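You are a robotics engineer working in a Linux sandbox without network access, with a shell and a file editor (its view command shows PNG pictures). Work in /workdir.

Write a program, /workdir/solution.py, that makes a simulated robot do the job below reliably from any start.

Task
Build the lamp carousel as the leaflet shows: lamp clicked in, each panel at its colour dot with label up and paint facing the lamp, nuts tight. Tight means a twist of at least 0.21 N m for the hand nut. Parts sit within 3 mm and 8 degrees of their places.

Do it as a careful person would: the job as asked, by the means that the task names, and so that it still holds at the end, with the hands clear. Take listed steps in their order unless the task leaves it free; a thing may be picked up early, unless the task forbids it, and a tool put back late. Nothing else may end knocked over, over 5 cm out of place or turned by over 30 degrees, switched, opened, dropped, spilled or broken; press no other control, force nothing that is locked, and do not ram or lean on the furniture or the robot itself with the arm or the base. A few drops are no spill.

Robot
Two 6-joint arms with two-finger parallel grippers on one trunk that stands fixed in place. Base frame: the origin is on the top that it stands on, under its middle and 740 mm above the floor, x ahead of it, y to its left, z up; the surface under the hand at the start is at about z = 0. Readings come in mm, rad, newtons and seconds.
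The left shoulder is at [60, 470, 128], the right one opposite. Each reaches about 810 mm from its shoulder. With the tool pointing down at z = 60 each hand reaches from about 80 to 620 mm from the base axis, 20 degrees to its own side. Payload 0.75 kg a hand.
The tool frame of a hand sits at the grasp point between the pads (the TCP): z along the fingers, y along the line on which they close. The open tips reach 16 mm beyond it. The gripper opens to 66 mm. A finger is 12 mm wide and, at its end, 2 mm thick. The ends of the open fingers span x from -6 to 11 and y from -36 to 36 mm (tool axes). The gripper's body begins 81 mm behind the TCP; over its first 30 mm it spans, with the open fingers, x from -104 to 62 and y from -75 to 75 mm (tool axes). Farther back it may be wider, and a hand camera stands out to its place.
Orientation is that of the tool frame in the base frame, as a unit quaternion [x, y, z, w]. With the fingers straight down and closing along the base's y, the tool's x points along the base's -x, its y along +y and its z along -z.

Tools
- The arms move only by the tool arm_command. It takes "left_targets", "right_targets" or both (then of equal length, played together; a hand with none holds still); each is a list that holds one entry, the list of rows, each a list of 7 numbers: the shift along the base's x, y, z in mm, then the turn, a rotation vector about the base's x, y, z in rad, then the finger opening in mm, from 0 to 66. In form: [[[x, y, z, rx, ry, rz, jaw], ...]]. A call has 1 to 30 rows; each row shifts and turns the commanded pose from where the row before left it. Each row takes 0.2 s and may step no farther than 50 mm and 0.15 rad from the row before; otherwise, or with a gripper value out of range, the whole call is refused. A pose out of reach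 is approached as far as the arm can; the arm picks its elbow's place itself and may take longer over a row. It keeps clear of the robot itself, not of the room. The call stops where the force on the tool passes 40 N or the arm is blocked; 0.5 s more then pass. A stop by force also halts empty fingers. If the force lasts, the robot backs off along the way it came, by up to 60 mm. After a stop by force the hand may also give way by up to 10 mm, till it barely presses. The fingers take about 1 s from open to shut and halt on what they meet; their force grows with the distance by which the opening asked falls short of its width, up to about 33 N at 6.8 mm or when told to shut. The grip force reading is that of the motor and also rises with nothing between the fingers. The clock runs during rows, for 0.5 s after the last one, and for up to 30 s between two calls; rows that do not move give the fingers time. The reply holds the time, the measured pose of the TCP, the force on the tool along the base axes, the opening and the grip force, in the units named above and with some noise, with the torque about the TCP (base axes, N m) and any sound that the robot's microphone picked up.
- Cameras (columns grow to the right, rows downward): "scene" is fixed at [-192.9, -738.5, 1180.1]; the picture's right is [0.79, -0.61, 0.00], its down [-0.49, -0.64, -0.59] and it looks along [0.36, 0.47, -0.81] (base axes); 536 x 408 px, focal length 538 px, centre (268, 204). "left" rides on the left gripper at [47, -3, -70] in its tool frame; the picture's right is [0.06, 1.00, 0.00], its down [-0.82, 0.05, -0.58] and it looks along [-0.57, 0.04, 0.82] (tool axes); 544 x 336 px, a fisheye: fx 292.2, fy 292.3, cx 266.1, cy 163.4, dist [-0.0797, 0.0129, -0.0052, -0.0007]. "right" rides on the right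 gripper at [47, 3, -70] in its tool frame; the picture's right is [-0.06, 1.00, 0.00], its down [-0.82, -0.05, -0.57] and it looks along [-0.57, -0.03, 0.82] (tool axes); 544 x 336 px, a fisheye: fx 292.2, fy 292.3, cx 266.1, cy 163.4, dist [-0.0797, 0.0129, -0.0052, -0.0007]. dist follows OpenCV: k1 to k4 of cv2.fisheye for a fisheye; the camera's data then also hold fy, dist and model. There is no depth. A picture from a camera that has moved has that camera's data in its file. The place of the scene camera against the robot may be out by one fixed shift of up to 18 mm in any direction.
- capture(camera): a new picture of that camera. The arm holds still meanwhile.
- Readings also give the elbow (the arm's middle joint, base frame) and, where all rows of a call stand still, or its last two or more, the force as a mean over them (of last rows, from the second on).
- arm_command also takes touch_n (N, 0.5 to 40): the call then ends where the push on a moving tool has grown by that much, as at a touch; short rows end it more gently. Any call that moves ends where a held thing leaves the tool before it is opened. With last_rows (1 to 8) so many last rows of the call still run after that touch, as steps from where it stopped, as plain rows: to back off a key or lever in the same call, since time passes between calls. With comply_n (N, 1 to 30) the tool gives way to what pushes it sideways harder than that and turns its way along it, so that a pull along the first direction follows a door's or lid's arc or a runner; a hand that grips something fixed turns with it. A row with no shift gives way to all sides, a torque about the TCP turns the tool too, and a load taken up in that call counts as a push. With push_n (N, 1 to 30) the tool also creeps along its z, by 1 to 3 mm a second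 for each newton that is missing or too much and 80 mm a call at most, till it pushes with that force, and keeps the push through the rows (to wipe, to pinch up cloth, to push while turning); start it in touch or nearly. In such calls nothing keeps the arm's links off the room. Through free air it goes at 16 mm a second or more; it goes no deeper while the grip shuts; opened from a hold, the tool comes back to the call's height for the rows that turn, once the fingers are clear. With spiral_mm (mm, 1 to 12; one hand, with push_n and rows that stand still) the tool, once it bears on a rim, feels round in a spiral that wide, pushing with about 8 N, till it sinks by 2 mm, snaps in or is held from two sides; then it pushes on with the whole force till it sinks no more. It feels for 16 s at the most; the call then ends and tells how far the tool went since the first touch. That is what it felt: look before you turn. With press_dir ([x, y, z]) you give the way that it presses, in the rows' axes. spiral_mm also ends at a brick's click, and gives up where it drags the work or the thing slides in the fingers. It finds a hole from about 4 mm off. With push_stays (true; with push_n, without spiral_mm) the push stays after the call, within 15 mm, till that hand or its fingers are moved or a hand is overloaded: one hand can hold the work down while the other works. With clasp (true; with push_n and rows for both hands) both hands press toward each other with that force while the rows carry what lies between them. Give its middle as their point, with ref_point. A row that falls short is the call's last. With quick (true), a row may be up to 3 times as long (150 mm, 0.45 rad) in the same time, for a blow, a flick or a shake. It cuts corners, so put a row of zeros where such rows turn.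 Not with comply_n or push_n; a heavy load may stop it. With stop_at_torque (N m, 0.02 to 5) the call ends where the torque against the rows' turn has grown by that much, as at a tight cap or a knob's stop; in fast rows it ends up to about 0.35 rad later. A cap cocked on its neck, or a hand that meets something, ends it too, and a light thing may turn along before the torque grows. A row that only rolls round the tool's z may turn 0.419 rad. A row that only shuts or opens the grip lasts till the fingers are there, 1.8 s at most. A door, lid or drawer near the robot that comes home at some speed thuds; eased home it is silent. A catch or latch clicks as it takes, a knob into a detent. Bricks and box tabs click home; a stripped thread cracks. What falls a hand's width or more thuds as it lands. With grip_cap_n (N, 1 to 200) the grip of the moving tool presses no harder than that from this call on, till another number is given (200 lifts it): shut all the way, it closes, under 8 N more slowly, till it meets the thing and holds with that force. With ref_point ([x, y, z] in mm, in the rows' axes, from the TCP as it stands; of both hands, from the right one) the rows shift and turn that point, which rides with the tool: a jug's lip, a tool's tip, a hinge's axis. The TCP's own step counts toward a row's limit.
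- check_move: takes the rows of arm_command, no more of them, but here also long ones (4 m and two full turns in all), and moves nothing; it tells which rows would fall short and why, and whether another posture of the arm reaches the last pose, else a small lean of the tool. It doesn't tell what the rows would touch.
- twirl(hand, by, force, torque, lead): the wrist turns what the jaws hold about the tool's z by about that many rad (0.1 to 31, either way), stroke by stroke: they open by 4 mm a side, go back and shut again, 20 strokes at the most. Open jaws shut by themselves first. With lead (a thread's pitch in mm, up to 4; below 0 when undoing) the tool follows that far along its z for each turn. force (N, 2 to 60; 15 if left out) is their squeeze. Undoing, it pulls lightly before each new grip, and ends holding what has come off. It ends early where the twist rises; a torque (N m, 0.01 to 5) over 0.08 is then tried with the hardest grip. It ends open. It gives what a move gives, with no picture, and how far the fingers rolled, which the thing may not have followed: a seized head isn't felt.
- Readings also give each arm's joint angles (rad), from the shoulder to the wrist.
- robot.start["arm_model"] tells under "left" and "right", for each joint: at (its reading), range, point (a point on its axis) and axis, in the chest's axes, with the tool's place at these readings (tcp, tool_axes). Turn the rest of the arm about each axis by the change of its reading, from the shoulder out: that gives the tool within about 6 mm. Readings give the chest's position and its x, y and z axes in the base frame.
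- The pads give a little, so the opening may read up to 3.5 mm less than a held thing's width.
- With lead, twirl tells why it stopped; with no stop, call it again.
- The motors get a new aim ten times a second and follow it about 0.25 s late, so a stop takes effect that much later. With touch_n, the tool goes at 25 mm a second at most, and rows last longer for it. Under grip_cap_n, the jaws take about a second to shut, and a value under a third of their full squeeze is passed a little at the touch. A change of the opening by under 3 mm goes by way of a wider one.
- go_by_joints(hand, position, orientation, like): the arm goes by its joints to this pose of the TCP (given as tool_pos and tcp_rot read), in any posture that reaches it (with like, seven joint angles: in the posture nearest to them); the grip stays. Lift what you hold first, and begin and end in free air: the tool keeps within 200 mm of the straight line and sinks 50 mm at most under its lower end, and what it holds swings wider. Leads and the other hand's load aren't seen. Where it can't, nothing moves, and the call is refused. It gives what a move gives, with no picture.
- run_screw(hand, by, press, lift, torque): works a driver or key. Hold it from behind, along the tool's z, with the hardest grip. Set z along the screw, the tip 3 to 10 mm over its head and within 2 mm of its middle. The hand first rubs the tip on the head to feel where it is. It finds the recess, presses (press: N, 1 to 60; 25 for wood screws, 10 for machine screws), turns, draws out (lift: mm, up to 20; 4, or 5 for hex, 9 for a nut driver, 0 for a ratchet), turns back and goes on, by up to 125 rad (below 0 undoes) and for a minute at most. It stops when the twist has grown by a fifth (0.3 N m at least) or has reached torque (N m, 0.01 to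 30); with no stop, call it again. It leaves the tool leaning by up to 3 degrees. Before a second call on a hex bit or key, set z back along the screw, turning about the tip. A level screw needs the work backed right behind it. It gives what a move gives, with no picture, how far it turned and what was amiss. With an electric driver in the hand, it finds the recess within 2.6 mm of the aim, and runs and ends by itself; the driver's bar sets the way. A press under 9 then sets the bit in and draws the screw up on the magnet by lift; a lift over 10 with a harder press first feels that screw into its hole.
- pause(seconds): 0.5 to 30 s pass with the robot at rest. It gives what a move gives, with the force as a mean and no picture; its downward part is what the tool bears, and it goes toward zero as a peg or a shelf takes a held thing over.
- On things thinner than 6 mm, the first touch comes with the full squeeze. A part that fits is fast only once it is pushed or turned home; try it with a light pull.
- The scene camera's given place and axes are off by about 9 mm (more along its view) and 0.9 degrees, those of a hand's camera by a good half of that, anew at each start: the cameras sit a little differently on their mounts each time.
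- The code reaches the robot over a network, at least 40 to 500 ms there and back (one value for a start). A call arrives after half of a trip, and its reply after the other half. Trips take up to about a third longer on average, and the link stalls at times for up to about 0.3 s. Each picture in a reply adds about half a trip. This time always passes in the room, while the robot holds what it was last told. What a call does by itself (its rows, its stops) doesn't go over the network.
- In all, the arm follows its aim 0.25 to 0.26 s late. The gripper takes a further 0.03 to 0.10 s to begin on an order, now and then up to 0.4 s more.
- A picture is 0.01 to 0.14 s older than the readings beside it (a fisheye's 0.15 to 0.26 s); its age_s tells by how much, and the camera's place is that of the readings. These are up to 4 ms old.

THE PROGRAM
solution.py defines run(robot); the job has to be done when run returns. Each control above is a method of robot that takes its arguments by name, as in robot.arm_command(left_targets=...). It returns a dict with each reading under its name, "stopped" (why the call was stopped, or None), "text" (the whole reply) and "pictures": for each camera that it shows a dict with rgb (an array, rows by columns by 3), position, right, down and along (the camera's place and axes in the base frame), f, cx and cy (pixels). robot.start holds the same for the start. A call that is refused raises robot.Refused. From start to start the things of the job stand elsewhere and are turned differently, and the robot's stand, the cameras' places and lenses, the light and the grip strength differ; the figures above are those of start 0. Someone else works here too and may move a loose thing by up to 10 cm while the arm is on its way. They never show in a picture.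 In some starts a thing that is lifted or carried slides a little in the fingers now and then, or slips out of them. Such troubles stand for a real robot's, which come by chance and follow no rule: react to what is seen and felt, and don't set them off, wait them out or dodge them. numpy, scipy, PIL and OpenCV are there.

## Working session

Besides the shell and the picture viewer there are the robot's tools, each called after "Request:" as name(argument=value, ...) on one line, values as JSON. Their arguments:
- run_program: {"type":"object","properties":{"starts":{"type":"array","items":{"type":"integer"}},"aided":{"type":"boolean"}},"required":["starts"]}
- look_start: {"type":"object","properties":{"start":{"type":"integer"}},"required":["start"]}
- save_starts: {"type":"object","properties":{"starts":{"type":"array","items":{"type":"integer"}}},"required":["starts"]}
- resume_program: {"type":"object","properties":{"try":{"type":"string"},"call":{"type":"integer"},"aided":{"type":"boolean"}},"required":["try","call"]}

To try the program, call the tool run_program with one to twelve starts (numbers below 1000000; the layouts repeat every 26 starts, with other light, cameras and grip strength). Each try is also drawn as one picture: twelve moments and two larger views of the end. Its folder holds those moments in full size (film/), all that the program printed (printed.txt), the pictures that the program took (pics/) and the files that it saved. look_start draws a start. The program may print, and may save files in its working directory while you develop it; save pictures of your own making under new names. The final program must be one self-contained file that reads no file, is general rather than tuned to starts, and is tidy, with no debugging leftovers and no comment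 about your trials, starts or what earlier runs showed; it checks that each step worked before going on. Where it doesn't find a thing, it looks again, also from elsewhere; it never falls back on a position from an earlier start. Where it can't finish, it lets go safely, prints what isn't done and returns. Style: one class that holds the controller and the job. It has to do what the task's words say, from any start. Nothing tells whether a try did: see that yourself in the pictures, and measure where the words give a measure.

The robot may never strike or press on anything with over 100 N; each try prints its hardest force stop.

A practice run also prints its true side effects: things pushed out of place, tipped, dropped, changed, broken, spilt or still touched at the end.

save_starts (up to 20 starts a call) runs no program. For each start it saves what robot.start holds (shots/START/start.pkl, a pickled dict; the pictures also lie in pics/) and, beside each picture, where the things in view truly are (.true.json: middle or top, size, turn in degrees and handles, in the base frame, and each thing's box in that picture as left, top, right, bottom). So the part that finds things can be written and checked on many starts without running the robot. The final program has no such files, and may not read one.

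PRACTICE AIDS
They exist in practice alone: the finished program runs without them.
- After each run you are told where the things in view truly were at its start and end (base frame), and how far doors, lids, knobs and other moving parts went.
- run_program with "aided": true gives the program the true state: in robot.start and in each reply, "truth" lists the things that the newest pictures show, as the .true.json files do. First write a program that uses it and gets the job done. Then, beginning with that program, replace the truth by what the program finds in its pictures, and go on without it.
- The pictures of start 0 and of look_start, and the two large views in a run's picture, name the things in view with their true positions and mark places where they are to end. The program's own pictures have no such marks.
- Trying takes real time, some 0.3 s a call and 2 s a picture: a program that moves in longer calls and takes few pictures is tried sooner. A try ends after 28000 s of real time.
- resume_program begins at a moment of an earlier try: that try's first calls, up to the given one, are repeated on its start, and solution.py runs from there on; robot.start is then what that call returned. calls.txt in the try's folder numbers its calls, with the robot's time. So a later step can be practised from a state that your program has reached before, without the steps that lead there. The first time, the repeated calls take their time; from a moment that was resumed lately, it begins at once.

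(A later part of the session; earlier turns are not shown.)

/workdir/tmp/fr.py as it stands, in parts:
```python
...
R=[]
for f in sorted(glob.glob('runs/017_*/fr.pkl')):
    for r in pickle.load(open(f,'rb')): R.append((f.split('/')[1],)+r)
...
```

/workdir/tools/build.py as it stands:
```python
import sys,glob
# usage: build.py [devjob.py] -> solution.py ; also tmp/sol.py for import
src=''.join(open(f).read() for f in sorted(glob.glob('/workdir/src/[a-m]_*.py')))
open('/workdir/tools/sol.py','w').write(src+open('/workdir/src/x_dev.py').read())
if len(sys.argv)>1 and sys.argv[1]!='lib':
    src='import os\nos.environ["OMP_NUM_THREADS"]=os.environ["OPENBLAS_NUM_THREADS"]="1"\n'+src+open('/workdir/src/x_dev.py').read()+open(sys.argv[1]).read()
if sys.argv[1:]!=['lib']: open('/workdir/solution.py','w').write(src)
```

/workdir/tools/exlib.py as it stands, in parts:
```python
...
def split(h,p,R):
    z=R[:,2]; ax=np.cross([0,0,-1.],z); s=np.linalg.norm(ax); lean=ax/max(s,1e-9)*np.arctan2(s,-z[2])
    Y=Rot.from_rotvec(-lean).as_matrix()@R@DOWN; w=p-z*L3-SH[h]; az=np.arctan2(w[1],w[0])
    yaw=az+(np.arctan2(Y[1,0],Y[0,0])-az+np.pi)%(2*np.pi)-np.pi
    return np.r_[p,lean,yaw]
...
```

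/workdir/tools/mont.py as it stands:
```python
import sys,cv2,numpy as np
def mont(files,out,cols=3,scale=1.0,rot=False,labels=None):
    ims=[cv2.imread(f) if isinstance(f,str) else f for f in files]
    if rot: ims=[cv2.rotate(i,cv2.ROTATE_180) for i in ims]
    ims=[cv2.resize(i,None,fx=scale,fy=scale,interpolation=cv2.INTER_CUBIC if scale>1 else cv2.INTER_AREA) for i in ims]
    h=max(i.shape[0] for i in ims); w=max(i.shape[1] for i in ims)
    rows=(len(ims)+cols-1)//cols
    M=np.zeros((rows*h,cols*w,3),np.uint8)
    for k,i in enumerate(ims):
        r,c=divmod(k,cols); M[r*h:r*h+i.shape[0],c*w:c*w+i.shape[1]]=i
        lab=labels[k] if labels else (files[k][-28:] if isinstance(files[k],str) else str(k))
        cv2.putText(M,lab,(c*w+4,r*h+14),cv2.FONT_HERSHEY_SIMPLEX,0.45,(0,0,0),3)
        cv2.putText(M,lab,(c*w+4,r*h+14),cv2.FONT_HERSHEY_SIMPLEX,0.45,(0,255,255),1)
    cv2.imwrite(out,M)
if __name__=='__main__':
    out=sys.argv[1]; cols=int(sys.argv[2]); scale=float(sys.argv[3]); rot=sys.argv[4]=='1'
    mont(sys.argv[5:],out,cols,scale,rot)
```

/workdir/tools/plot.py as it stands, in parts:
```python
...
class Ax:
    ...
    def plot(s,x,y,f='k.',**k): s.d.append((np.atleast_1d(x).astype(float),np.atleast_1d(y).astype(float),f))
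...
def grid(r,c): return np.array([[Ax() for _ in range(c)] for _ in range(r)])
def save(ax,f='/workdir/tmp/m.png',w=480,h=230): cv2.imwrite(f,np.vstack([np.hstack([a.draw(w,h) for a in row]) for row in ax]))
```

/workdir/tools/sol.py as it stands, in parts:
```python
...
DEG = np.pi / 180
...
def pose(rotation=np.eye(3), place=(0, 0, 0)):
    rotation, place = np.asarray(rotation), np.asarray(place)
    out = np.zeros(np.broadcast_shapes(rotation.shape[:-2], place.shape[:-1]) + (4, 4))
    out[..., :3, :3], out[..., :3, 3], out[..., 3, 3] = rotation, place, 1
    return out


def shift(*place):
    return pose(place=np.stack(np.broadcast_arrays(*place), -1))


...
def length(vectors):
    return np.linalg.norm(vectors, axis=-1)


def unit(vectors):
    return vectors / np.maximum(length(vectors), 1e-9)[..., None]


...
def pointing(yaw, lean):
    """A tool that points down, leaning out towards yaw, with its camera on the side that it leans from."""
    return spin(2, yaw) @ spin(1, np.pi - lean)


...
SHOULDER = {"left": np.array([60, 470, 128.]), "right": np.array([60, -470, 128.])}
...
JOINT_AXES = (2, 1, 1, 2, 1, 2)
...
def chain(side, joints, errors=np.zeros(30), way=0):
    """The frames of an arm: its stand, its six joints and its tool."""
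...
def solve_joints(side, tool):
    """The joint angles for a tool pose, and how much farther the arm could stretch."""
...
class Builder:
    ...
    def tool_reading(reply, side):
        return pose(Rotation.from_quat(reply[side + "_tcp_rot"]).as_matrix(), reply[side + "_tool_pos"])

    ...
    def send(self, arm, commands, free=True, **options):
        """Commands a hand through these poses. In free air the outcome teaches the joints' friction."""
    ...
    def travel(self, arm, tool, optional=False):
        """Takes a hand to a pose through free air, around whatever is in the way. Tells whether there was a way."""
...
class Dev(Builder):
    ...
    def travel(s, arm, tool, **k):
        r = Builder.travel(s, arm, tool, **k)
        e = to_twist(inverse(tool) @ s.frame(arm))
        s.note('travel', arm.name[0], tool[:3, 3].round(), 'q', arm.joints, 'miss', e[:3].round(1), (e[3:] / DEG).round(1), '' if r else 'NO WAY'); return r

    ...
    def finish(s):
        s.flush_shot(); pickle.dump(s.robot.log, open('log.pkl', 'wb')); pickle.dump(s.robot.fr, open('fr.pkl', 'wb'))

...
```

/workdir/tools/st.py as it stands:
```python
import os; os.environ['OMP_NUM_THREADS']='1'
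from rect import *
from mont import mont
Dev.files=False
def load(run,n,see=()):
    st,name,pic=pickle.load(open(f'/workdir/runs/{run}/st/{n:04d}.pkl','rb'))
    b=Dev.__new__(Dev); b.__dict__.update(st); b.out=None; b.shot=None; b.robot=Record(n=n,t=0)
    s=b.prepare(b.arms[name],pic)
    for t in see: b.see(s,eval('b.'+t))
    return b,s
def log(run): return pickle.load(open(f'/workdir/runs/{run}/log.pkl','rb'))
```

View /workdir/tmp/m.png

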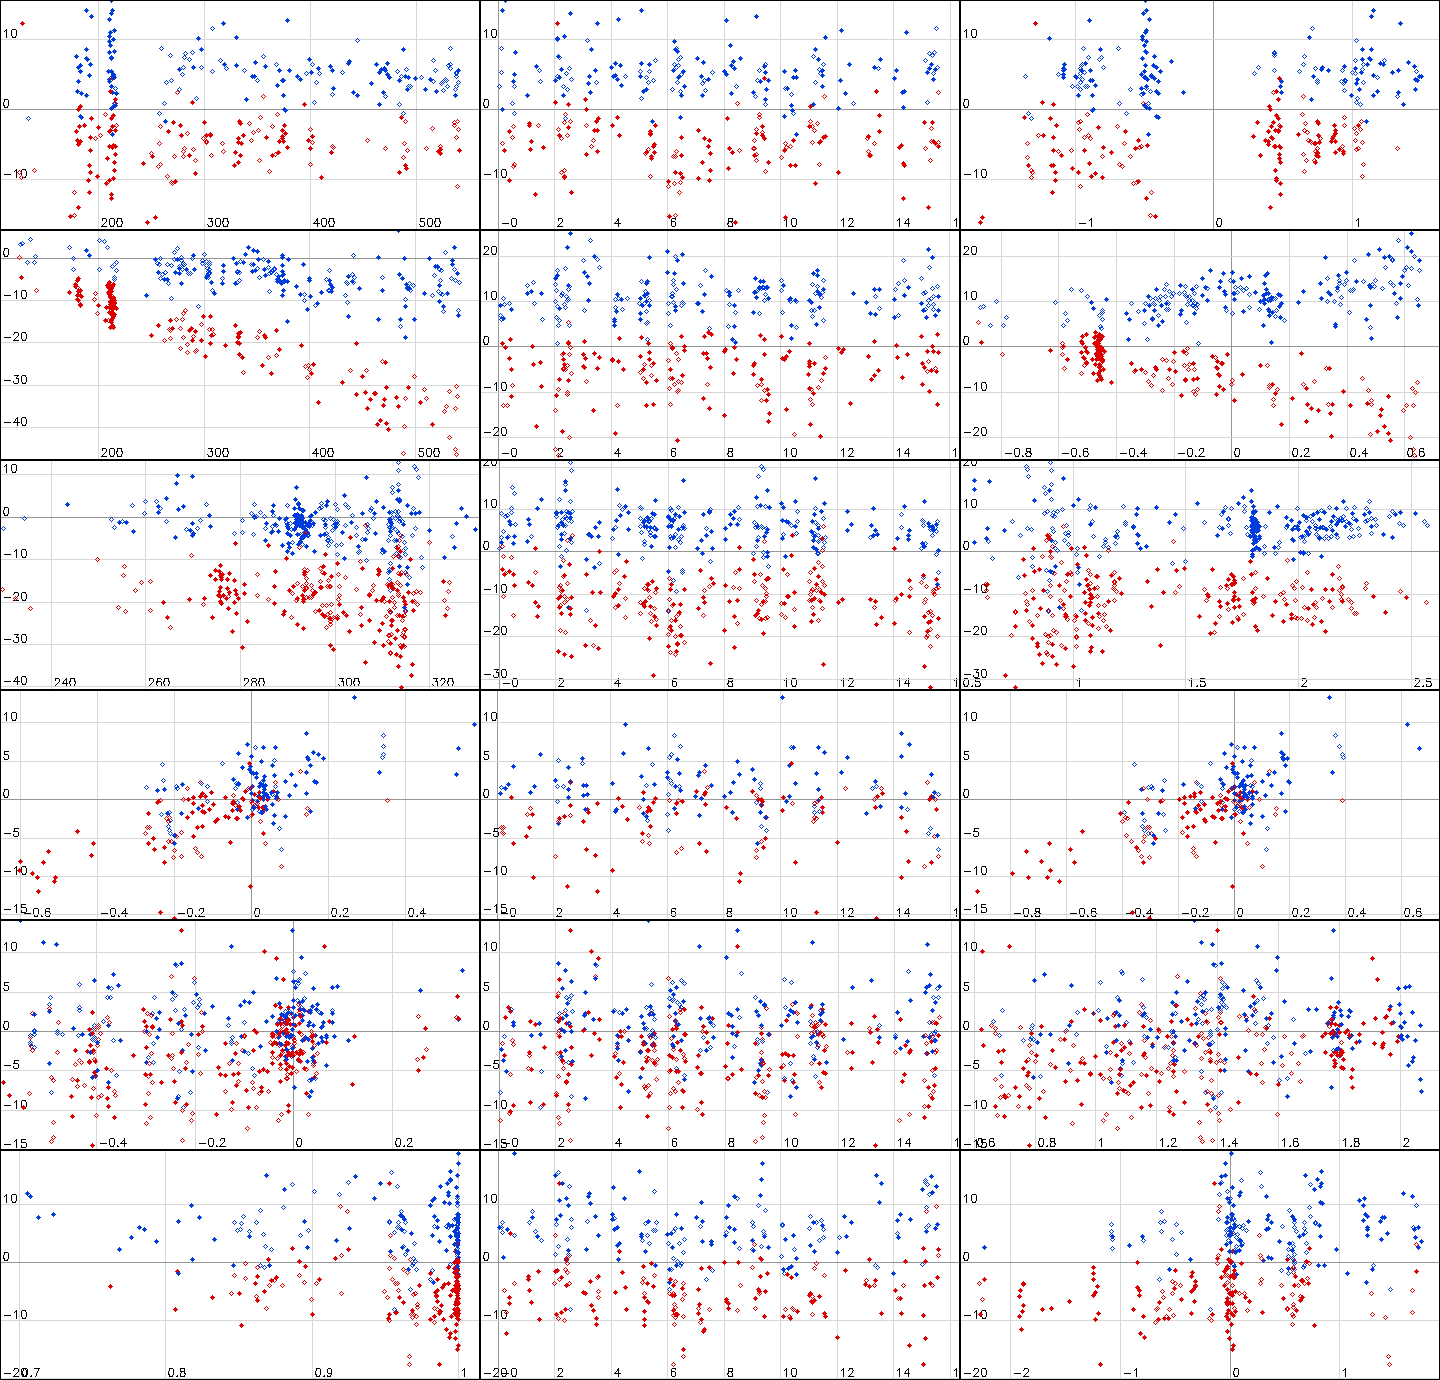

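```bash
cd /workdir && cat > tmp/fr2.py <<'E'
import sys; sys.path.insert(0,'tools')
from st import *
import glob, plot
from scipy.optimize import least_squares
R=[]
for f in sorted(glob.glob('runs/017_*/fr.pkl')):
    for r in pickle.load(open(f,'rb')): R.append((f.split('/')[1],)+r)
R=[r for r in R if r[6] and r[7] and length(r[4][-1]-r[4][0])>0.15]
print(len(R))
def loads(side,q):
    fr=chain(side,q); out=np.zeros(q.shape+(3,))
    for k,a in enumerate(JOINT_AXES):
        for m,p in enumerate((fr[3][...,:3,3],fr[4][...,:3,3],fr[7][...,:3,3])):
            if k<(2,4,6)[m]: out[...,k,m]=np.cross(p-fr[k+1][...,:3,3],-Z)[...,None,:].__matmul__(fr[k+1][...,:3,a,None])[...,0,0]
    return out
A=np.array([np.concatenate([np.repeat(r[4][:1],40-len(r[4]),0),r[4]]) for r in R]); J0=np.array([r[3] for r in R]); J1=np.array([r[5] for r in R])
T=loads('left',A)
def sim(p,A=A):
    m=p[:3]; tau=T@m/500; c=np.r_[0,p[3:8]]; w=p[8:14]+np.r_[0,p[14:19]]*abs(tau)
    q=J0.copy()
    for i in range(40):
        rest=A[:,i]+c*tau[:,i]/1e3; q=np.clip(q,rest-w[:,i]/1e3,rest+w[:,i]/1e3)
    return q
def err(q):
    a,b=chain('left',q)[-1],chain('left',J1)[-1]
    return np.c_[b[:,:3,3]-a[:,:3,3],Rotation.from_matrix(b[:,:3,:3]@np.swapaxes(a[:,:3,:3],1,2)).as_rotvec()*1e3]
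p0=np.r_[.5,.5,.5,20,20,20,20,0, 4.5,4,5,2,2,4, 10,10,3,3,0]
f=least_squares(lambda p:np.r_[(err(sim(p))/[1,1,1,3,3,3]).ravel(),(p-p0)/np.r_[.5,.5,.1,np.full(16,20)]],p0,loss='soft_l1')
print(f.x); e=err(sim(f.x)); print(e.std(0), 1.48*np.median(abs(e),0))
C=chain('left',A[:,-1])[-1][:,:3,:3]; d=e[:,3:]
pickle.dump((R,C,d,f.x,e),open('tmp/fr.pk','wb'))
def test(name,Q):
    h=Rotation.from_matrix(Q@np.swapaxes(C,1,2)).as_rotvec()*1e3
    return ((h*d).sum()/np.sqrt((h*h).sum()*(d*d).sum()+1e-9),name,h.std())
r=Rotation.from_matrix(C); out=[]
rd=lambda v,s:np.round(v/s)*s
for s in (0.001,0.002,0.005,0.01,0.02,0.5*DEG,DEG,0.25*DEG):
    out.append(test(('rotvec',s),Rotation.from_rotvec(rd(r.as_rotvec(),s)).as_matrix()))
    out.append(test(('quat',s),Rotation.from_quat(rd(r.as_quat(),s)).as_matrix()))
    for o in ('xyz','XYZ','yxz','zxy','xzy','yzx','ZYZ','ZXZ'): out.append(test((o,s),Rotation.from_euler(o,rd(r.as_euler(o),s)).as_matrix()))
    for i,j in ((0,1),(1,0),(2,0),(2,1),(0,2),(1,2)):
        a=unit(rd(C[:,:,i],s)); b=rd(C[:,:,j],s); b=unit(b-(a*b).sum(1)[:,None]*a); Q=np.zeros_like(C); Q[:,:,i]=a; Q[:,:,j]=b; k=3-i-j; Q[:,:,k]=np.cross(Q[:,:,(k+1)%3],Q[:,:,(k+2)%3]); out.append(test(('cols',i,j,s),Q))
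for o in sorted(out,key=lambda o:-o[0])[:8]: print(o)
last=chain('left',A[:,-3])[-1][:,:3,:3]; h=unit(Rotation.from_matrix(C@np.swapaxes(last,1,2)).as_rotvec()); print('along last turn',(h*d).sum(1).mean(),(h*d).sum(1).std())
E
python3 tmp/fr2.py 2>&1 | grep -v -i warn
```

```text
242
[ 0.88  0.96  0.5  12.17 11.73 42.52 27.68 -0.    4.65  1.66  0.56  1.16  1.    5.54  6.36  8.29 16.78 13.66  0.  ]
[0.86 0.92 1.01 2.5  2.34 2.85] [0.84 0.82 0.84 2.55 2.38 2.91]
(np.float64(0.08634591956071055), ('yxz', 0.01), np.float64(2.8419660892234315))
(np.float64(0.08625821041468353), ('zxy', 0.004363323129985824), np.float64(1.23465270442622))
(np.float64(0.07066274064961199), ('cols', 0, 2, 0.001), np.float64(0.2914314633958392))
(np.float64(0.06563299062483019), ('yzx', 0.01), np.float64(3.038240633437873))
(np.float64(0.06516191897762935), ('zxy', 0.01), np.float64(2.8748771345721056))
(np.float64(0.06134430027926015), ('cols', 2, 1, 0.001), np.float64(0.28536684120550243))
(np.float64(0.06048450709716476), ('XYZ', 0.004363323129985824), np.float64(1.2273563635994043))
(np.float64(0.059682545597991125), ('quat', 0.004363323129985824), np.float64(2.5190858155532023))
along last turn -0.6204177315048119 2.579086526028374
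```

```bash
cd /workdir && cat > tmp/fr3.py <<'E'
import sys; sys.path.insert(0,'tools')
from st import *
import glob, plot
R=[]
for f in sorted(glob.glob('runs/017_*/fr.pkl')):
    for r in pickle.load(open(f,'rb')): R.append((f.split('/')[1],)+r)
def model(side,q):
    fr=chain(side,q); tau=np.zeros(q.shape)
    for k,a in enumerate(JOINT_AXES):
        for m,j in zip((.88,.96,.5),(3,4,7)):
            if k+1<j: tau[...,k]+=m*(np.cross(fr[j][...,:3,3]-fr[k+1][...,:3,3],-Z)*fr[k+1][...,:3,a]).sum(-1)/500
    return -tau*np.array([0,12.2,11.7,42.5,27.7,0])/1e3,(np.array([4.65,1.66,.56,1.16,1,5.5])+np.array([0,6.36,8.3,16.8,13.7,0])*abs(tau))/1e3
if __name__=='__main__':
    ax=plot.grid(6,3)
    for c,(run,side,lo,hi) in enumerate((('017_start10','left',20,110),('017_start19','right',20,85),('017_start11','left',139,180))):
        rr=[r for r in R if r[0]==run and r[2]==side and lo<=r[1]<=hi]
        for i,r in enumerate(rr):
            d,w=model(side,r[4][-1]); lead=(r[4][-1]-d-r[5])*1e3; mv=(r[5]-r[3])*1e3
            for k in range(6):
                ax[k,c].plot([i-.5,i+.5],[w[k]*1e3]*2,'g-'); ax[k,c].plot([i-.5,i+.5],[-w[k]*1e3]*2,'g-')
                ax[k,c].plot(i,lead[k],('b' if mv[k]>.7 else 'r' if mv[k]<-.7 else 'k')+('.' if r[6] else 'o'))
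                if length(r[4][-1]-r[4][0])>0 and np.ptp(chain(side,r[4])[-1][:,:3,:3],axis=0).max()>1e-5: ax[k,c].plot([i-.3,i-.3],[-w[k]*1e3,w[k]*1e3],'m-')
    plot.save(ax,w=640,h=220)
E
python3 tmp/fr3.py
```

```text
(no output)
```

View /workdir/tmp/m.png

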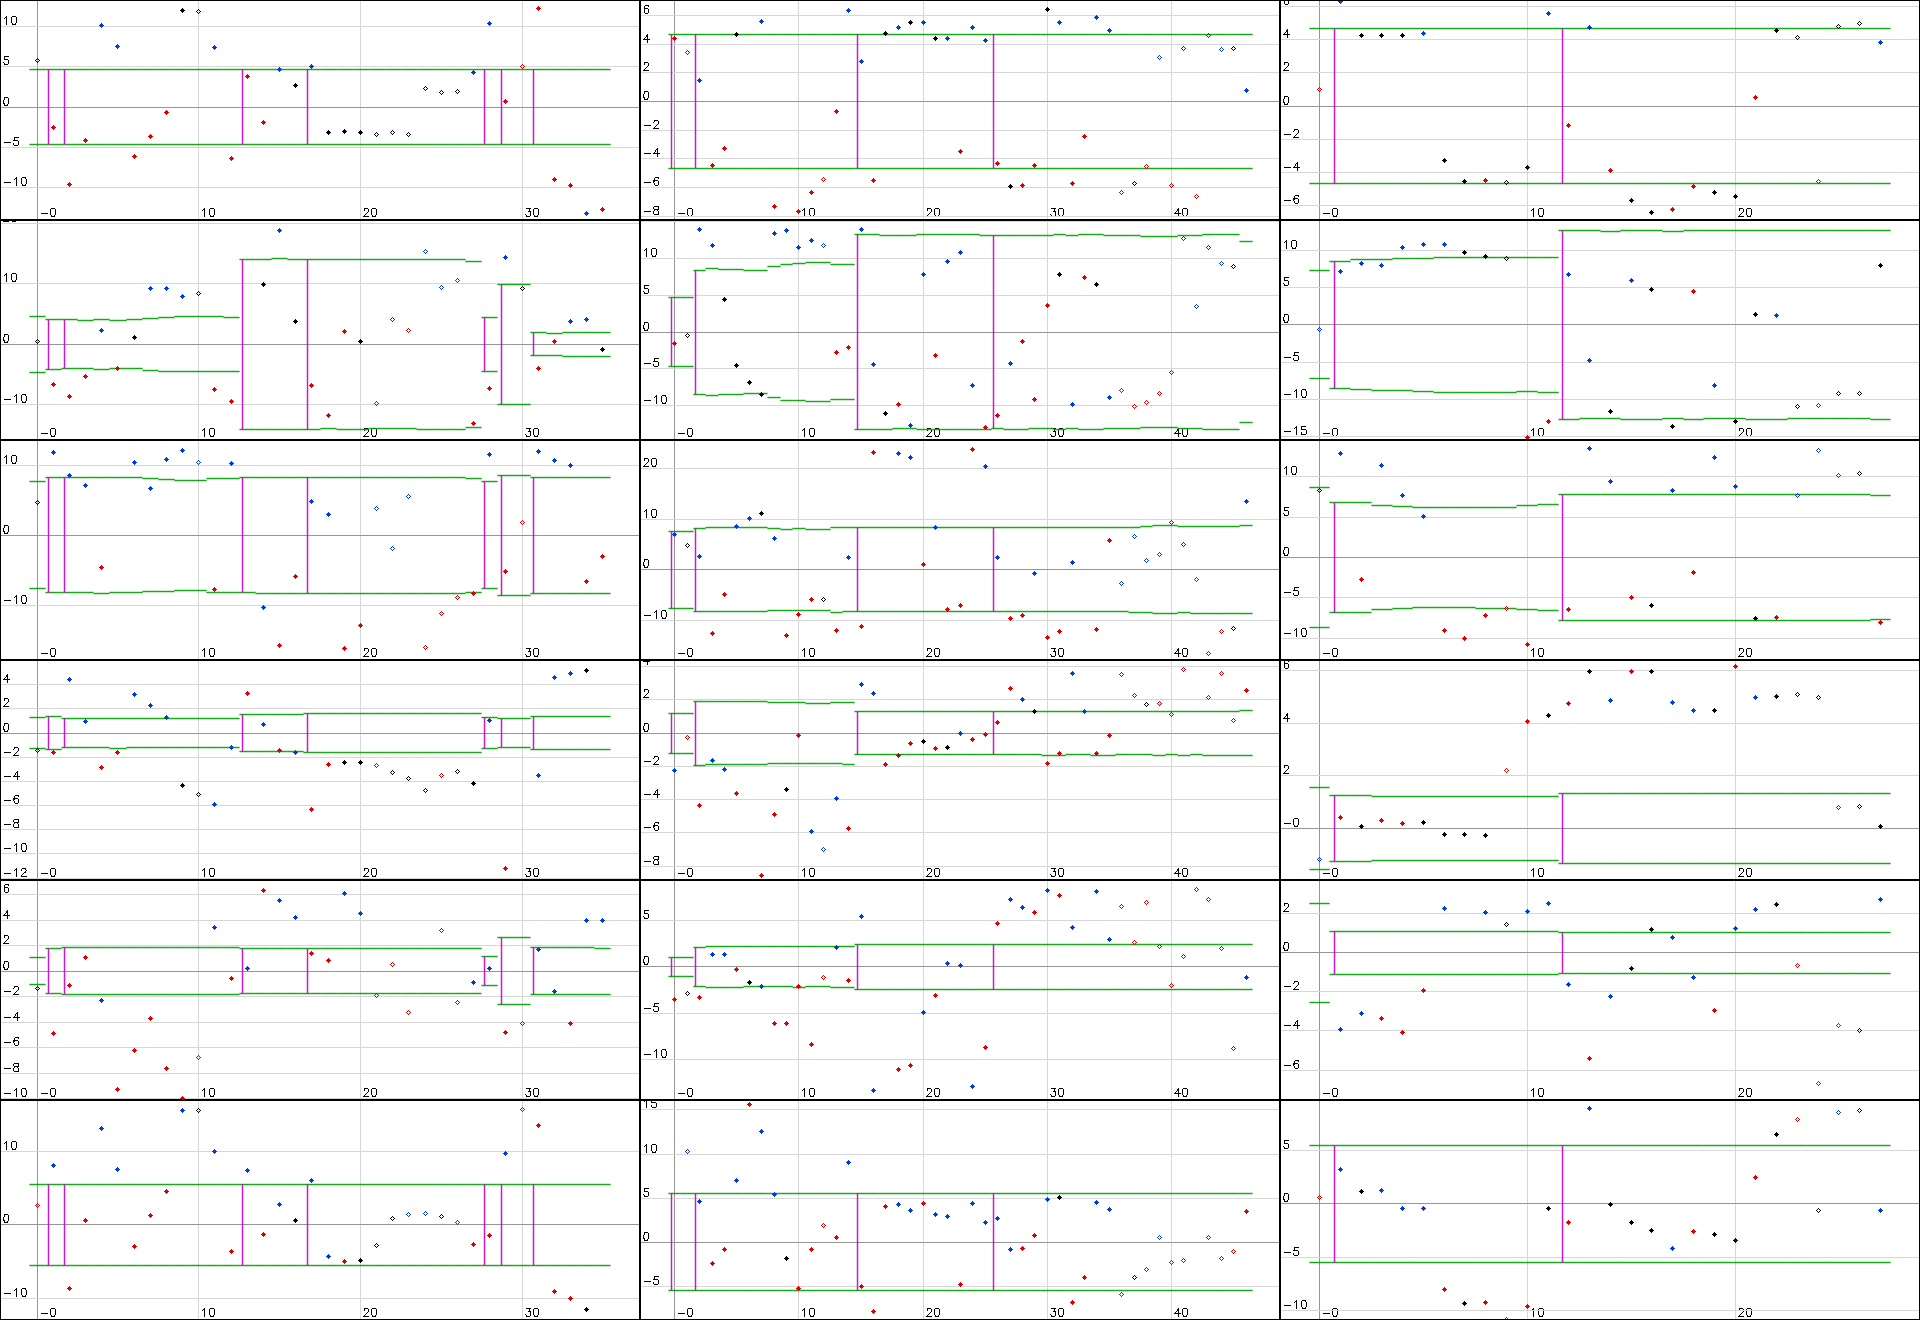

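```bash
cd /workdir && cat > tmp/fr4.py <<'E'
import sys; sys.path.insert(0,'tools'); sys.path.insert(0,'tmp')
from fr3 import *
np.set_printoptions(precision=1)
run,side,lo,hi=sys.argv[1],sys.argv[2],int(sys.argv[3]),int(sys.argv[4])
L={l[0]:l for l in log(run)}
for r in R:
    if r[0]==run and r[2]==side and lo<=r[1]<=hi:
        d,w=model(side,r[4][-1]); q=np.array(L[r[1]][3][side+'_joint angles'])[[0,1,3,4,5,6]]
        print(r[1],len(r[4])-1,'dAim',(r[4][-1]-r[4][0])*1e3,'mv',(r[5]-r[3])*1e3,'lead',(r[4][-1]-d-r[5])*1e3,'q-read',(q-r[5])*1e3)
print(w*1e3)
E
python3 tmp/fr4.py 017_start19 right 40 66 | sed 's/  */ /g'
```

```text
40 21 dAim [ 400.1 505.8 -1118.9 263.8 555.1 -506.5] mv [ 403.8 498.4 -1106.8 253.1 551.2 -492.8] lead [ 2.8 13.9 -11.2 3. 5.4 -5. ] q-read [ 0.3 0.6 -0.8 -2.3 1.5 1.7]
45 3 dAim [-13.5 -9.6 18. 7.1 -9. -12.7] mv [ -6.7 3.5 -6.1 5.4 3. -11. ] lead [ -5.5 -4.4 23.2 2.4 -13.3 -7.9] q-read [ 0.4 -1. 2.6 1.1 -1.3 -2.5]
46 3 dAim [10.7 -6.5 9.2 -5.7 -2.3 10.5] mv [ 0.4 0. 1.3 -1.4 -0.1 -1.5] lead [ 4.8 -11. 31.2 -1.9 -15.5 4.1] q-read [ 0. -1.1 3.3 0.5 -1.1 -1. ]
47 3 dAim [ 1.1 -2.4 7.7 -0.7 -5.2 1.3] mv [ 0.7 -3.6 16. -1.1 -9.7 1.2] lead [ 5.2 -9.8 22.9 -1.4 -11.1 4.3] q-read [-0.7 0.6 -3.7 -0.3 3.5 -2.2]
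48 3 dAim [ 0.6 -1.2 5.2 -0.4 -4. 0.8] mv [ 0.2 1.7 5.9 -1.1 -4.4 1.5] lead [ 5.5 -12.7 22.2 -0.6 -10.6 3.5] q-read [-1. -1.1 0.4 0.7 1. -3.6]
49 3 dAim [ 0.8 21.1 -40.5 -0.2 19.4 -0.1] mv [ 0.8 0.9 -19.4 -0.4 13.7 -0.9] lead [ 5.5 7.8 1. -0.5 -4.9 4.4] q-read [ 0.2 -0. 2.7 1.1 -0.8 -2.7]
52 3 dAim [ -0.7 -14.6 25.8 0.3 -11.3 -0.1] mv [-0. -2.1 14.7 -0.8 -9.2 1.5] lead [ 4.4 -3.2 8.3 -0.9 -3. 3.1] q-read [-0.2 3.8 -5.9 0.5 5.4 -1.8]
53 3 dAim [ 0.9 13.5 -17.8 -0.4 4.3 0.6] mv [ 0.9 0.8 -1.7 -0.4 0.9 0.8] lead [ 4.4 9.6 -7.9 -0.9 0.4 2.9] q-read [-0.1 3. -4.2 0.9 4.5 -0.6]
54 3 dAim [-11.2 3.4 -7.3 6. 3.5 -11. ] mv [-3.3 2.4 -8.2 5.1 3.7 -3.3] lead [-3.5 10.7 -7. -0. 0.1 -4.8] q-read [ 0.2 0.7 -1. -0.2 0.8 0.7]
55 3 dAim [ 10.3 -15.5 23.9 -5.6 -8. 10.4] mv [ 1.6 2.2 -6.9 -5.2 5.1 1.2] lead [ 5.2 -7.2 23.8 -0.4 -12.9 4.4] q-read [ 0.6 -0.6 0.9 1. -1.3 -0.5]
56 3 dAim [ 2.3 -7.6 19.4 -1.3 -11.7 2.8] mv [ 3.2 -1.9 22.8 -1.6 -15.9 5. ] lead [ 4.3 -13. 20.5 -0.1 -8.6 2.2] q-read [-1.6 1.3 -0.9 2.6 0.7 -3.5]
59 4 dAim [-9.4 -4.3 -8.9 0.3 2.2 11. ] mv [-0.8 -5.1 7.6 -2.4 -9.3 12.7] lead [ -4.3 -11.4 2.5 0.7 4.7 2.7] q-read [-0.7 0.4 -1. 0.1 1.7 0. ]
60 3 dAim [ -1.7 10. -26.1 1.1 16.1 -2.4] mv [ -0.1 2.9 -14. -1. 13.5 1.1] lead [-5.9 -4.2 -9.7 2.7 7.2 -0.8] q-read [-0.6 -2.5 4. 1. -1.8 -0.1]
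61 3 dAim [-0.7 1. -4.4 0.4 3.3 -0.8] mv [-0.7 -1.9 -5. 1.1 4.2 -0.9] lead [-5.9 -1.3 -9. 2. 6.4 -0.7] q-read [ 0.1 -0.7 0.1 -0. 1. 0.8]
62 3 dAim [ -0.3 -17.3 35.7 -0.1 -18.4 0.6] mv [ -1.7 -9.7 27.5 0.7 -17.9 -0.8] lead [-4.4 -9.1 -0.8 1.3 5.9 0.7] q-read [ 0.8 1. -2.5 -0.7 2. 1.6]
63 3 dAim [ 10.8 11.8 -15.3 -5.8 4. 10.4] mv [-0. -0.7 -2.6 -2.7 1.6 6.2] lead [ 6.4 3.6 -13.5 -1.8 8.3 4.9] q-read [ 0.8 1.7 -3.9 -2. 3.4 -0.6]
64 3 dAim [ 0.7 3.9 -0.2 -0.4 -3.7 0.8] mv [ 1.5 -0.2 -1.4 -1. -3.1 0.6] lead [ 5.5 7.8 -12.2 -1.2 7.6 5.1] q-read [ 0.3 2. -4.5 -1.1 1.5 0.8]
[ 4.7 13.2 8.3 1.3 2.4 5.5]
```

```bash
cd /workdir && cat > tmp/fr5.py <<'E'
import sys; sys.path.insert(0,'tools'); sys.path.insert(0,'tmp')
from fr3 import *
Rr,C,d,p,e=pickle.load(open('tmp/fr.pk','rb'))
P=chain('left',np.array([r[4][-1] for r in Rr]))[-1][:,:3,3]+np.array([SHOULDER[r[2]]-SHOULDER['left'] for r in Rr])
for s in (0.5,1,2,2.5,3,4,5):
    h=np.round(P/s)*s-P; print(s,[round(np.corrcoef(h[:,k],e[:,k])[0,1],2) for k in range(3)])
# autocorrelation within run/arm
for lag in (1,2):
    ii=[(i,j) for i in range(len(Rr)) for j in [[j for j in range(i+1,len(Rr)) if Rr[j][0]==Rr[i][0] and Rr[j][2]==Rr[i][2]][lag-1:lag]] for j in j]
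    a,b=np.array(ii).T; print('auto',lag,[round(np.corrcoef(e[a,k],e[b,k])[0,1],2) for k in range(6)])
print(np.corrcoef(e.T))
# rest noise
L=log('017_start19'); v=[np.r_[l[3]['left_tool_pos'],np.array(l[3]['left_tcp_rot'])*1e3,np.array(l[3]['left_joint angles'])*1e3] for l in L if 'left_tool_pos' in l[3] and 44<l[0]<82]
print(np.array(v)[:12]); print(np.std(v,0))
for k in range(6): print(np.histogram(e[:,k],np.linspace(-1,1,13)*(3 if k<3 else 9))[0])
E
python3 tmp/fr5.py
```

```text
0.5 [np.float64(0.02), np.float64(-0.08), np.float64(-0.05)]
1 [np.float64(0.0), np.float64(0.04), np.float64(0.12)]
2 [np.float64(0.06), np.float64(0.06), np.float64(0.08)]
2.5 [np.float64(0.05), np.float64(0.07), np.float64(0.02)]
3 [np.float64(-0.08), np.float64(-0.01), np.float64(0.09)]
4 [np.float64(-0.0), np.float64(0.03), np.float64(0.0)]
5 [np.float64(0.1), np.float64(0.02), np.float64(-0.04)]
auto 1 [np.float64(0.03), np.float64(0.08), np.float64(0.05), np.float64(-0.07), np.float64(0.03), np.float64(0.06)]
auto 2 [np.float64(-0.02), np.float64(0.04), np.float64(-0.03), np.float64(0.02), np.float64(0.06), np.float64(0.02)]
[[ 1.    0.05  0.03  0.03 -0.16 -0.02]
 [ 0.05  1.   -0.    0.02 -0.07  0.2 ]
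 [ 0.03 -0.    1.   -0.15 -0.3  -0.01]
 [ 0.03  0.02 -0.15  1.    0.11  0.  ]
 [-0.16 -0.07 -0.3   0.11  1.   -0.01]
 [-0.02  0.2  -0.01  0.   -0.01  1.  ]]
[[  383.    142.9   217.7   682.    653.   -224.    241.    564.     82.      0.   1648.    625.   1094.  -1255. ]
 [  382.9   142.9   217.8   683.    653.   -224.    240.    564.     82.      0.   1648.    625.   1094.  -1255. ]
 [  383.    142.7   217.9   682.    653.   -223.    241.    564.     82.      0.   1648.    625.   1094.  -1255. ]
 [  383.    142.6   218.    682.    653.   -223.    241.    564.     82.      0.   1648.    625.   1094.  -1255. ]
 [  383.    142.4   218.    682.    653.   -223.    241.    565.     82.      0.   1646.    625.   1094.  -1257. ]
 [  383.1   142.3   218.2   683.    652.   -224.    241.    565.     84.      0.   1646.    625.   1094.  -1257. ]
 [  383.1   142.2   218.3   683.    652.   -224.    241.    565.     84.      0.   1646.    625.   1094.  -1257. ]
 [  383.1   142.1   218.3   683.    652.   -224.    242.    565.     84.      0.   1646.    625.   1093.  -1257. ]
 [  383.1   142.    218.3   683.    652.   -224.    242.    565.     84.      0.   1646.    625.   1093.  -1257. ]
 [  383.1   141.9   218.3   683.    652.   -224.    242.    565.     84.      0.   1646.    625.   1093.  -1257. ]
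 [  383.2   141.6   218.4   683.    652.   -224.    242.    565.     84.      0.   1644.    625.   1093.  -1257. ]
 [  383.2   141.6   218.4   683.    652.   -224.    242.    565.     84.      0.   1644.    625.   1093.  -1257. ]]
[0.08 0.72 0.23 0.65 0.68 0.3  0.56 1.18 1.58 0.   1.45 0.95 0.43 0.84]
[ 0  5  4 19 37 59 46 47 15  6  4  0]
[ 1  3  6 22 45 50 57 28 16  8  5  0]
[ 0  5  4 24 31 51 55 33 24  9  1  1]
[ 0  1  5 11 40 55 53 45 21  6  3  2]
[ 1  2  4 16 43 59 55 41 17  2  1  1]
[ 2  1  9 22 46 37 48 42 20  9  5  1]
```

```bash
cd /workdir && cat > tmp/fr6.py <<'E'
import sys; sys.path.insert(0,'tools'); sys.path.insert(0,'tmp')
from fr3 import *
ax=plot.grid(3,3)
by={}
for r in R: by.setdefault((r[0],r[2]),[]).append(r)
for key,rr in by.items():
    for a,b in zip(rr,rr[1:]):
        T=chain(b[2],b[4])[-1]
        if not(a[6] and b[6]) or np.ptp(T[:,:3,:3],axis=0).max()>1e-5: continue
        dist=length(T[-1,:3,3]-T[0,:3,3]); fr=chain(b[2],b[5]); lev=length((fr[5][:3,3]-SHOULDER[b[2]])[:2])
        for k in (0,):
            ma,mb=(a[5]-a[3])[k],(b[5]-b[3])[k]; da,db=(a[4][-1]-a[4][-3])[k],(b[4][-1]-b[4][0])[k]
            la,lb=(a[4][-1]-a[5])[k]*1e3,(b[4][-1]-b[5])[k]*1e3
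            if abs(mb)>0.002:
                ax[0,0].plot(np.log10(dist),(lb*np.sign(mb)-4.65)*lev/1e3,'r.'); ax[0,1].plot(lev,(lb*np.sign(mb)),'r.' if dist>12 else 'b.')
                ax[0,2].plot(abs(mb)*lev,(lb*np.sign(mb)-4.65)*lev/1e3,'r.')
            if abs(ma)>0.002 and abs(mb)>0.002 and ma*mb>0 and da*ma>0 and db*mb>0:
                ax[1,0].plot(np.log10(dist),(lb-la)*lev/1e3,'r.'); ax[1,1].plot(lev,(lb-la),'r.')
        # wrist 4 and 6
        ax[2,0].plot(np.log10(dist),((b[4][-1]-b[5])-(a[4][-1]-a[5]))[3]*1e3,'r.')
        ax[2,1].plot(np.log10(dist),((b[4][-1]-b[5])-(a[4][-1]-a[5]))[4]*1e3,'r.')
plot.save(ax,w=560,h=300)
E
python3 tmp/fr6.py
```

```text
(no output)
```

View /workdir/tmp/m.png

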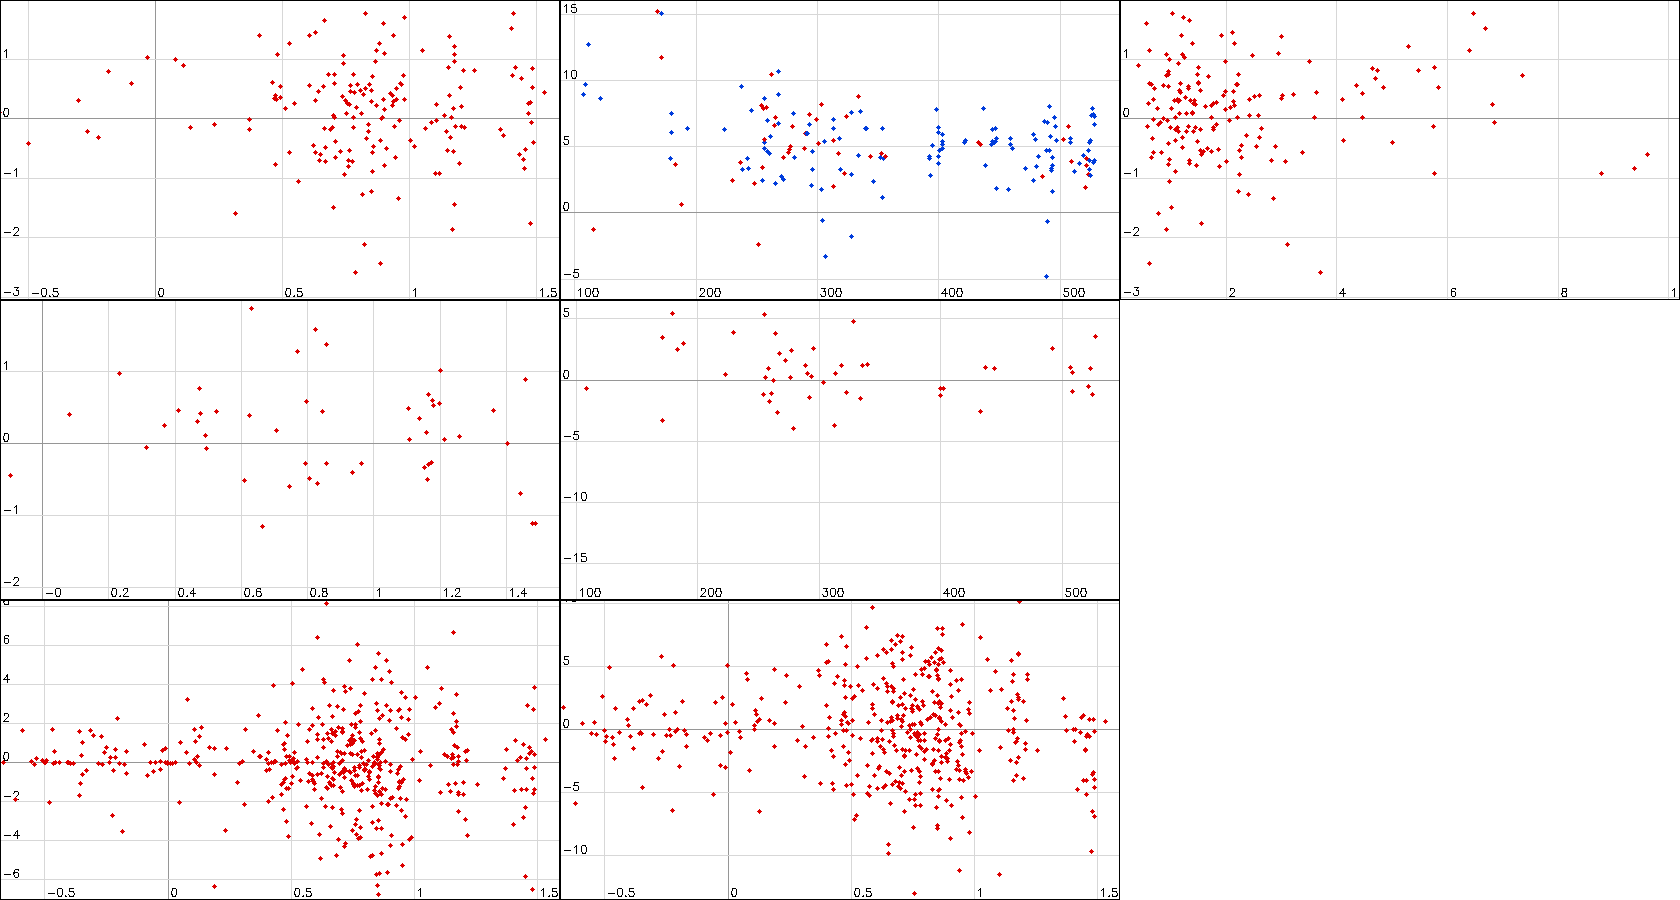

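```bash
cd /workdir && cat > tmp/job.py <<'E'
def run(robot):
    b = Dev(robot); arm = b.right; b.walls = []; out = {}
    b.travel(arm, shift(300, -330, 290) @ pointing(0.5, 0.2))
    def series(name, f, n, rows=1):
        rec = []
        for k in range(n):
            c = arm.command; cs = []
            for j in range(rows): c = f(c); cs.append(c)
            b.send(arm, cs + [c], free=False); rec.append((arm.command, b.tool_reading(b.reply, 'right'), b.reply['right_joint angles']))
        out[name] = rec
    def joint(k, d): return lambda c: chain('right', solve_joints('right', c)[0] + np.eye(6)[k] * d)[-1]
    tang = lambda d: (lambda c: pose(place=d * unit(np.cross(Z, c[:3, 3] - SHOULDER['right']))) @ c)
    series('pre', joint(0, 0.02), 1)
    series('q1 1mrad', joint(0, 0.001), 25); series('q1 4mrad', joint(0, 0.004), 12)
    series('t 0.3', tang(0.3), 25); series('t 1', tang(1), 20); series('t 3', tang(3), 14); series('t 6x0.5', tang(0.5), 14, 6)
    series('pre5', joint(4, -0.02), 1)
    series('q5 1.5', joint(4, -0.0015), 25); series('q5 5', joint(4, -0.005), 14)
    pickle.dump(out, open('out.pkl', 'wb')); b.finish()
E
python3 tools/build.py tmp/job.py
```

```text
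(no output)
```

Request:
run_program(starts=[10], aided=true)

```text
start 10: the program ran to its end; ended at 185 s after 153 calls; force stops 0; side effects: none; picture: runs/018_start10/film.png
truly, at the start (base frame, mm): carousel base middle [285.0, 0.0, 77.0], turned -90.0 degrees; red exposure panel middle [210.0, 282.0, 68.0], turned -68.0 degrees; yellow exposure panel middle [116.0, 311.0, 68.0], turned -68.0 degrees; blue exposure panel middle [162.0, 196.0, 68.0], turned -68.0 degrees; orange exposure panel middle [233.0, 225.0, 68.0], turned -68.0 degrees; green exposure panel middle [143.0, 255.0, 68.0], turned -68.0 degrees; purple exposure panel middle [186.0, 339.0, 68.0], turned -68.0 degrees; narrow filter tube middle [458.0, -107.0, 57.0], turned -32.0 degrees; wide filter tube middle [278.0, -231.0, 57.0], turned 157.0 degrees; filter lid middle [297.0, -370.0, 9.0], turned -53.0 degrees; spacer tube middle [423.0, -257.0, 67.0], turned -111.0 degrees; spacer tube middle [404.0, -306.0, 67.0], turned -111.0 degrees; spacer tube middle [386.0, -354.0, 67.0], turned -111.0 degrees; top ring middle [435.0, 285.0, 17.0], turned -89.0 degrees; xenon lamp middle [441.0, -208.0, 69.0], turned -111.0 degrees; hand nut middle [257.0, -155.0, 8.0], turned -57.0 degrees
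truly, at the end (base frame, mm): carousel base middle [285.0, 0.0, 77.0], turned -90.0 degrees; red exposure panel middle [210.0, 282.0, 68.0], turned -68.0 degrees; yellow exposure panel middle [116.0, 311.0, 68.0], turned -68.0 degrees; blue exposure panel middle [162.0, 196.0, 68.0], turned -68.0 degrees; orange exposure panel middle [233.0, 225.0, 68.0], turned -68.0 degrees; green exposure panel middle [143.0, 255.0, 68.0], turned -68.0 degrees; purple exposure panel middle [186.0, 339.0, 68.0], turned -68.0 degrees; narrow filter tube middle [458.0, -107.0, 57.0], turned -32.0 degrees; wide filter tube middle [278.0, -231.0, 57.0], turned 157.0 degrees; filter lid middle [297.0, -370.0, 9.0], turned -53.0 degrees; spacer tube middle [423.0, -257.0, 67.0], turned -111.0 degrees; spacer tube middle [404.0, -306.0, 67.0], turned -111.0 degrees; spacer tube middle [386.0, -354.0, 67.0], turned -111.0 degrees; top ring middle [435.0, 285.0, 17.0], turned -89.0 degrees; xenon lamp middle [441.0, -208.0, 69.0], turned -111.0 degrees; hand nut middle [257.0, -155.0, 8.0], turned -57.0 degrees
```

```bash
cd /workdir && cat > tmp/a.py <<'E'
import sys; sys.path.insert(0,'tools')
from st import *
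import plot
out=pickle.load(open('runs/018_start10/out.pkl','rb'))
rec=[r for k in out for r in out[k]]; ax=plot.grid(4,2); n=0
for k in out:
    n+=len(out[k])
    for a in ax.ravel(): a.plot([n-.5]*2,[0,1],'g-')
C=np.array([r[0] for r in rec]); M=np.array([r[1] for r in rec]); i=np.arange(len(rec))
lead=(solve_joints('right',C)[0]-solve_joints('right',M)[0])*1e3
lead2=(solve_joints('right',C)[0]-np.array([r[2] for r in rec])[:,[0,1,3,4,5,6]])*1e3
for k in range(6):
    a=ax[k%3,k//3]; a.title=f'q{k+1} lead'; a.plot(i,lead[:,k],'r-'); a.plot(i,lead[:,k],'r.'); a.plot(i,lead2[:,k],'bo')
t=unit(np.cross(Z,C[:,:3,3]-SHOULDER['right'])); d=C[:,:3,3]-M[:,:3,3]
ax[3,0].plot(i,(d*t).sum(1),'k-'); ax[3,0].title='tang'; ax[3,1].plot(i,(d*np.cross(t,Z)).sum(1),'k-'); ax[3,1].plot(i,d[:,2],'b-')
plot.save(ax,w=900,h=260)
E
python3 tmp/a.py
```

```text
(no output)
```

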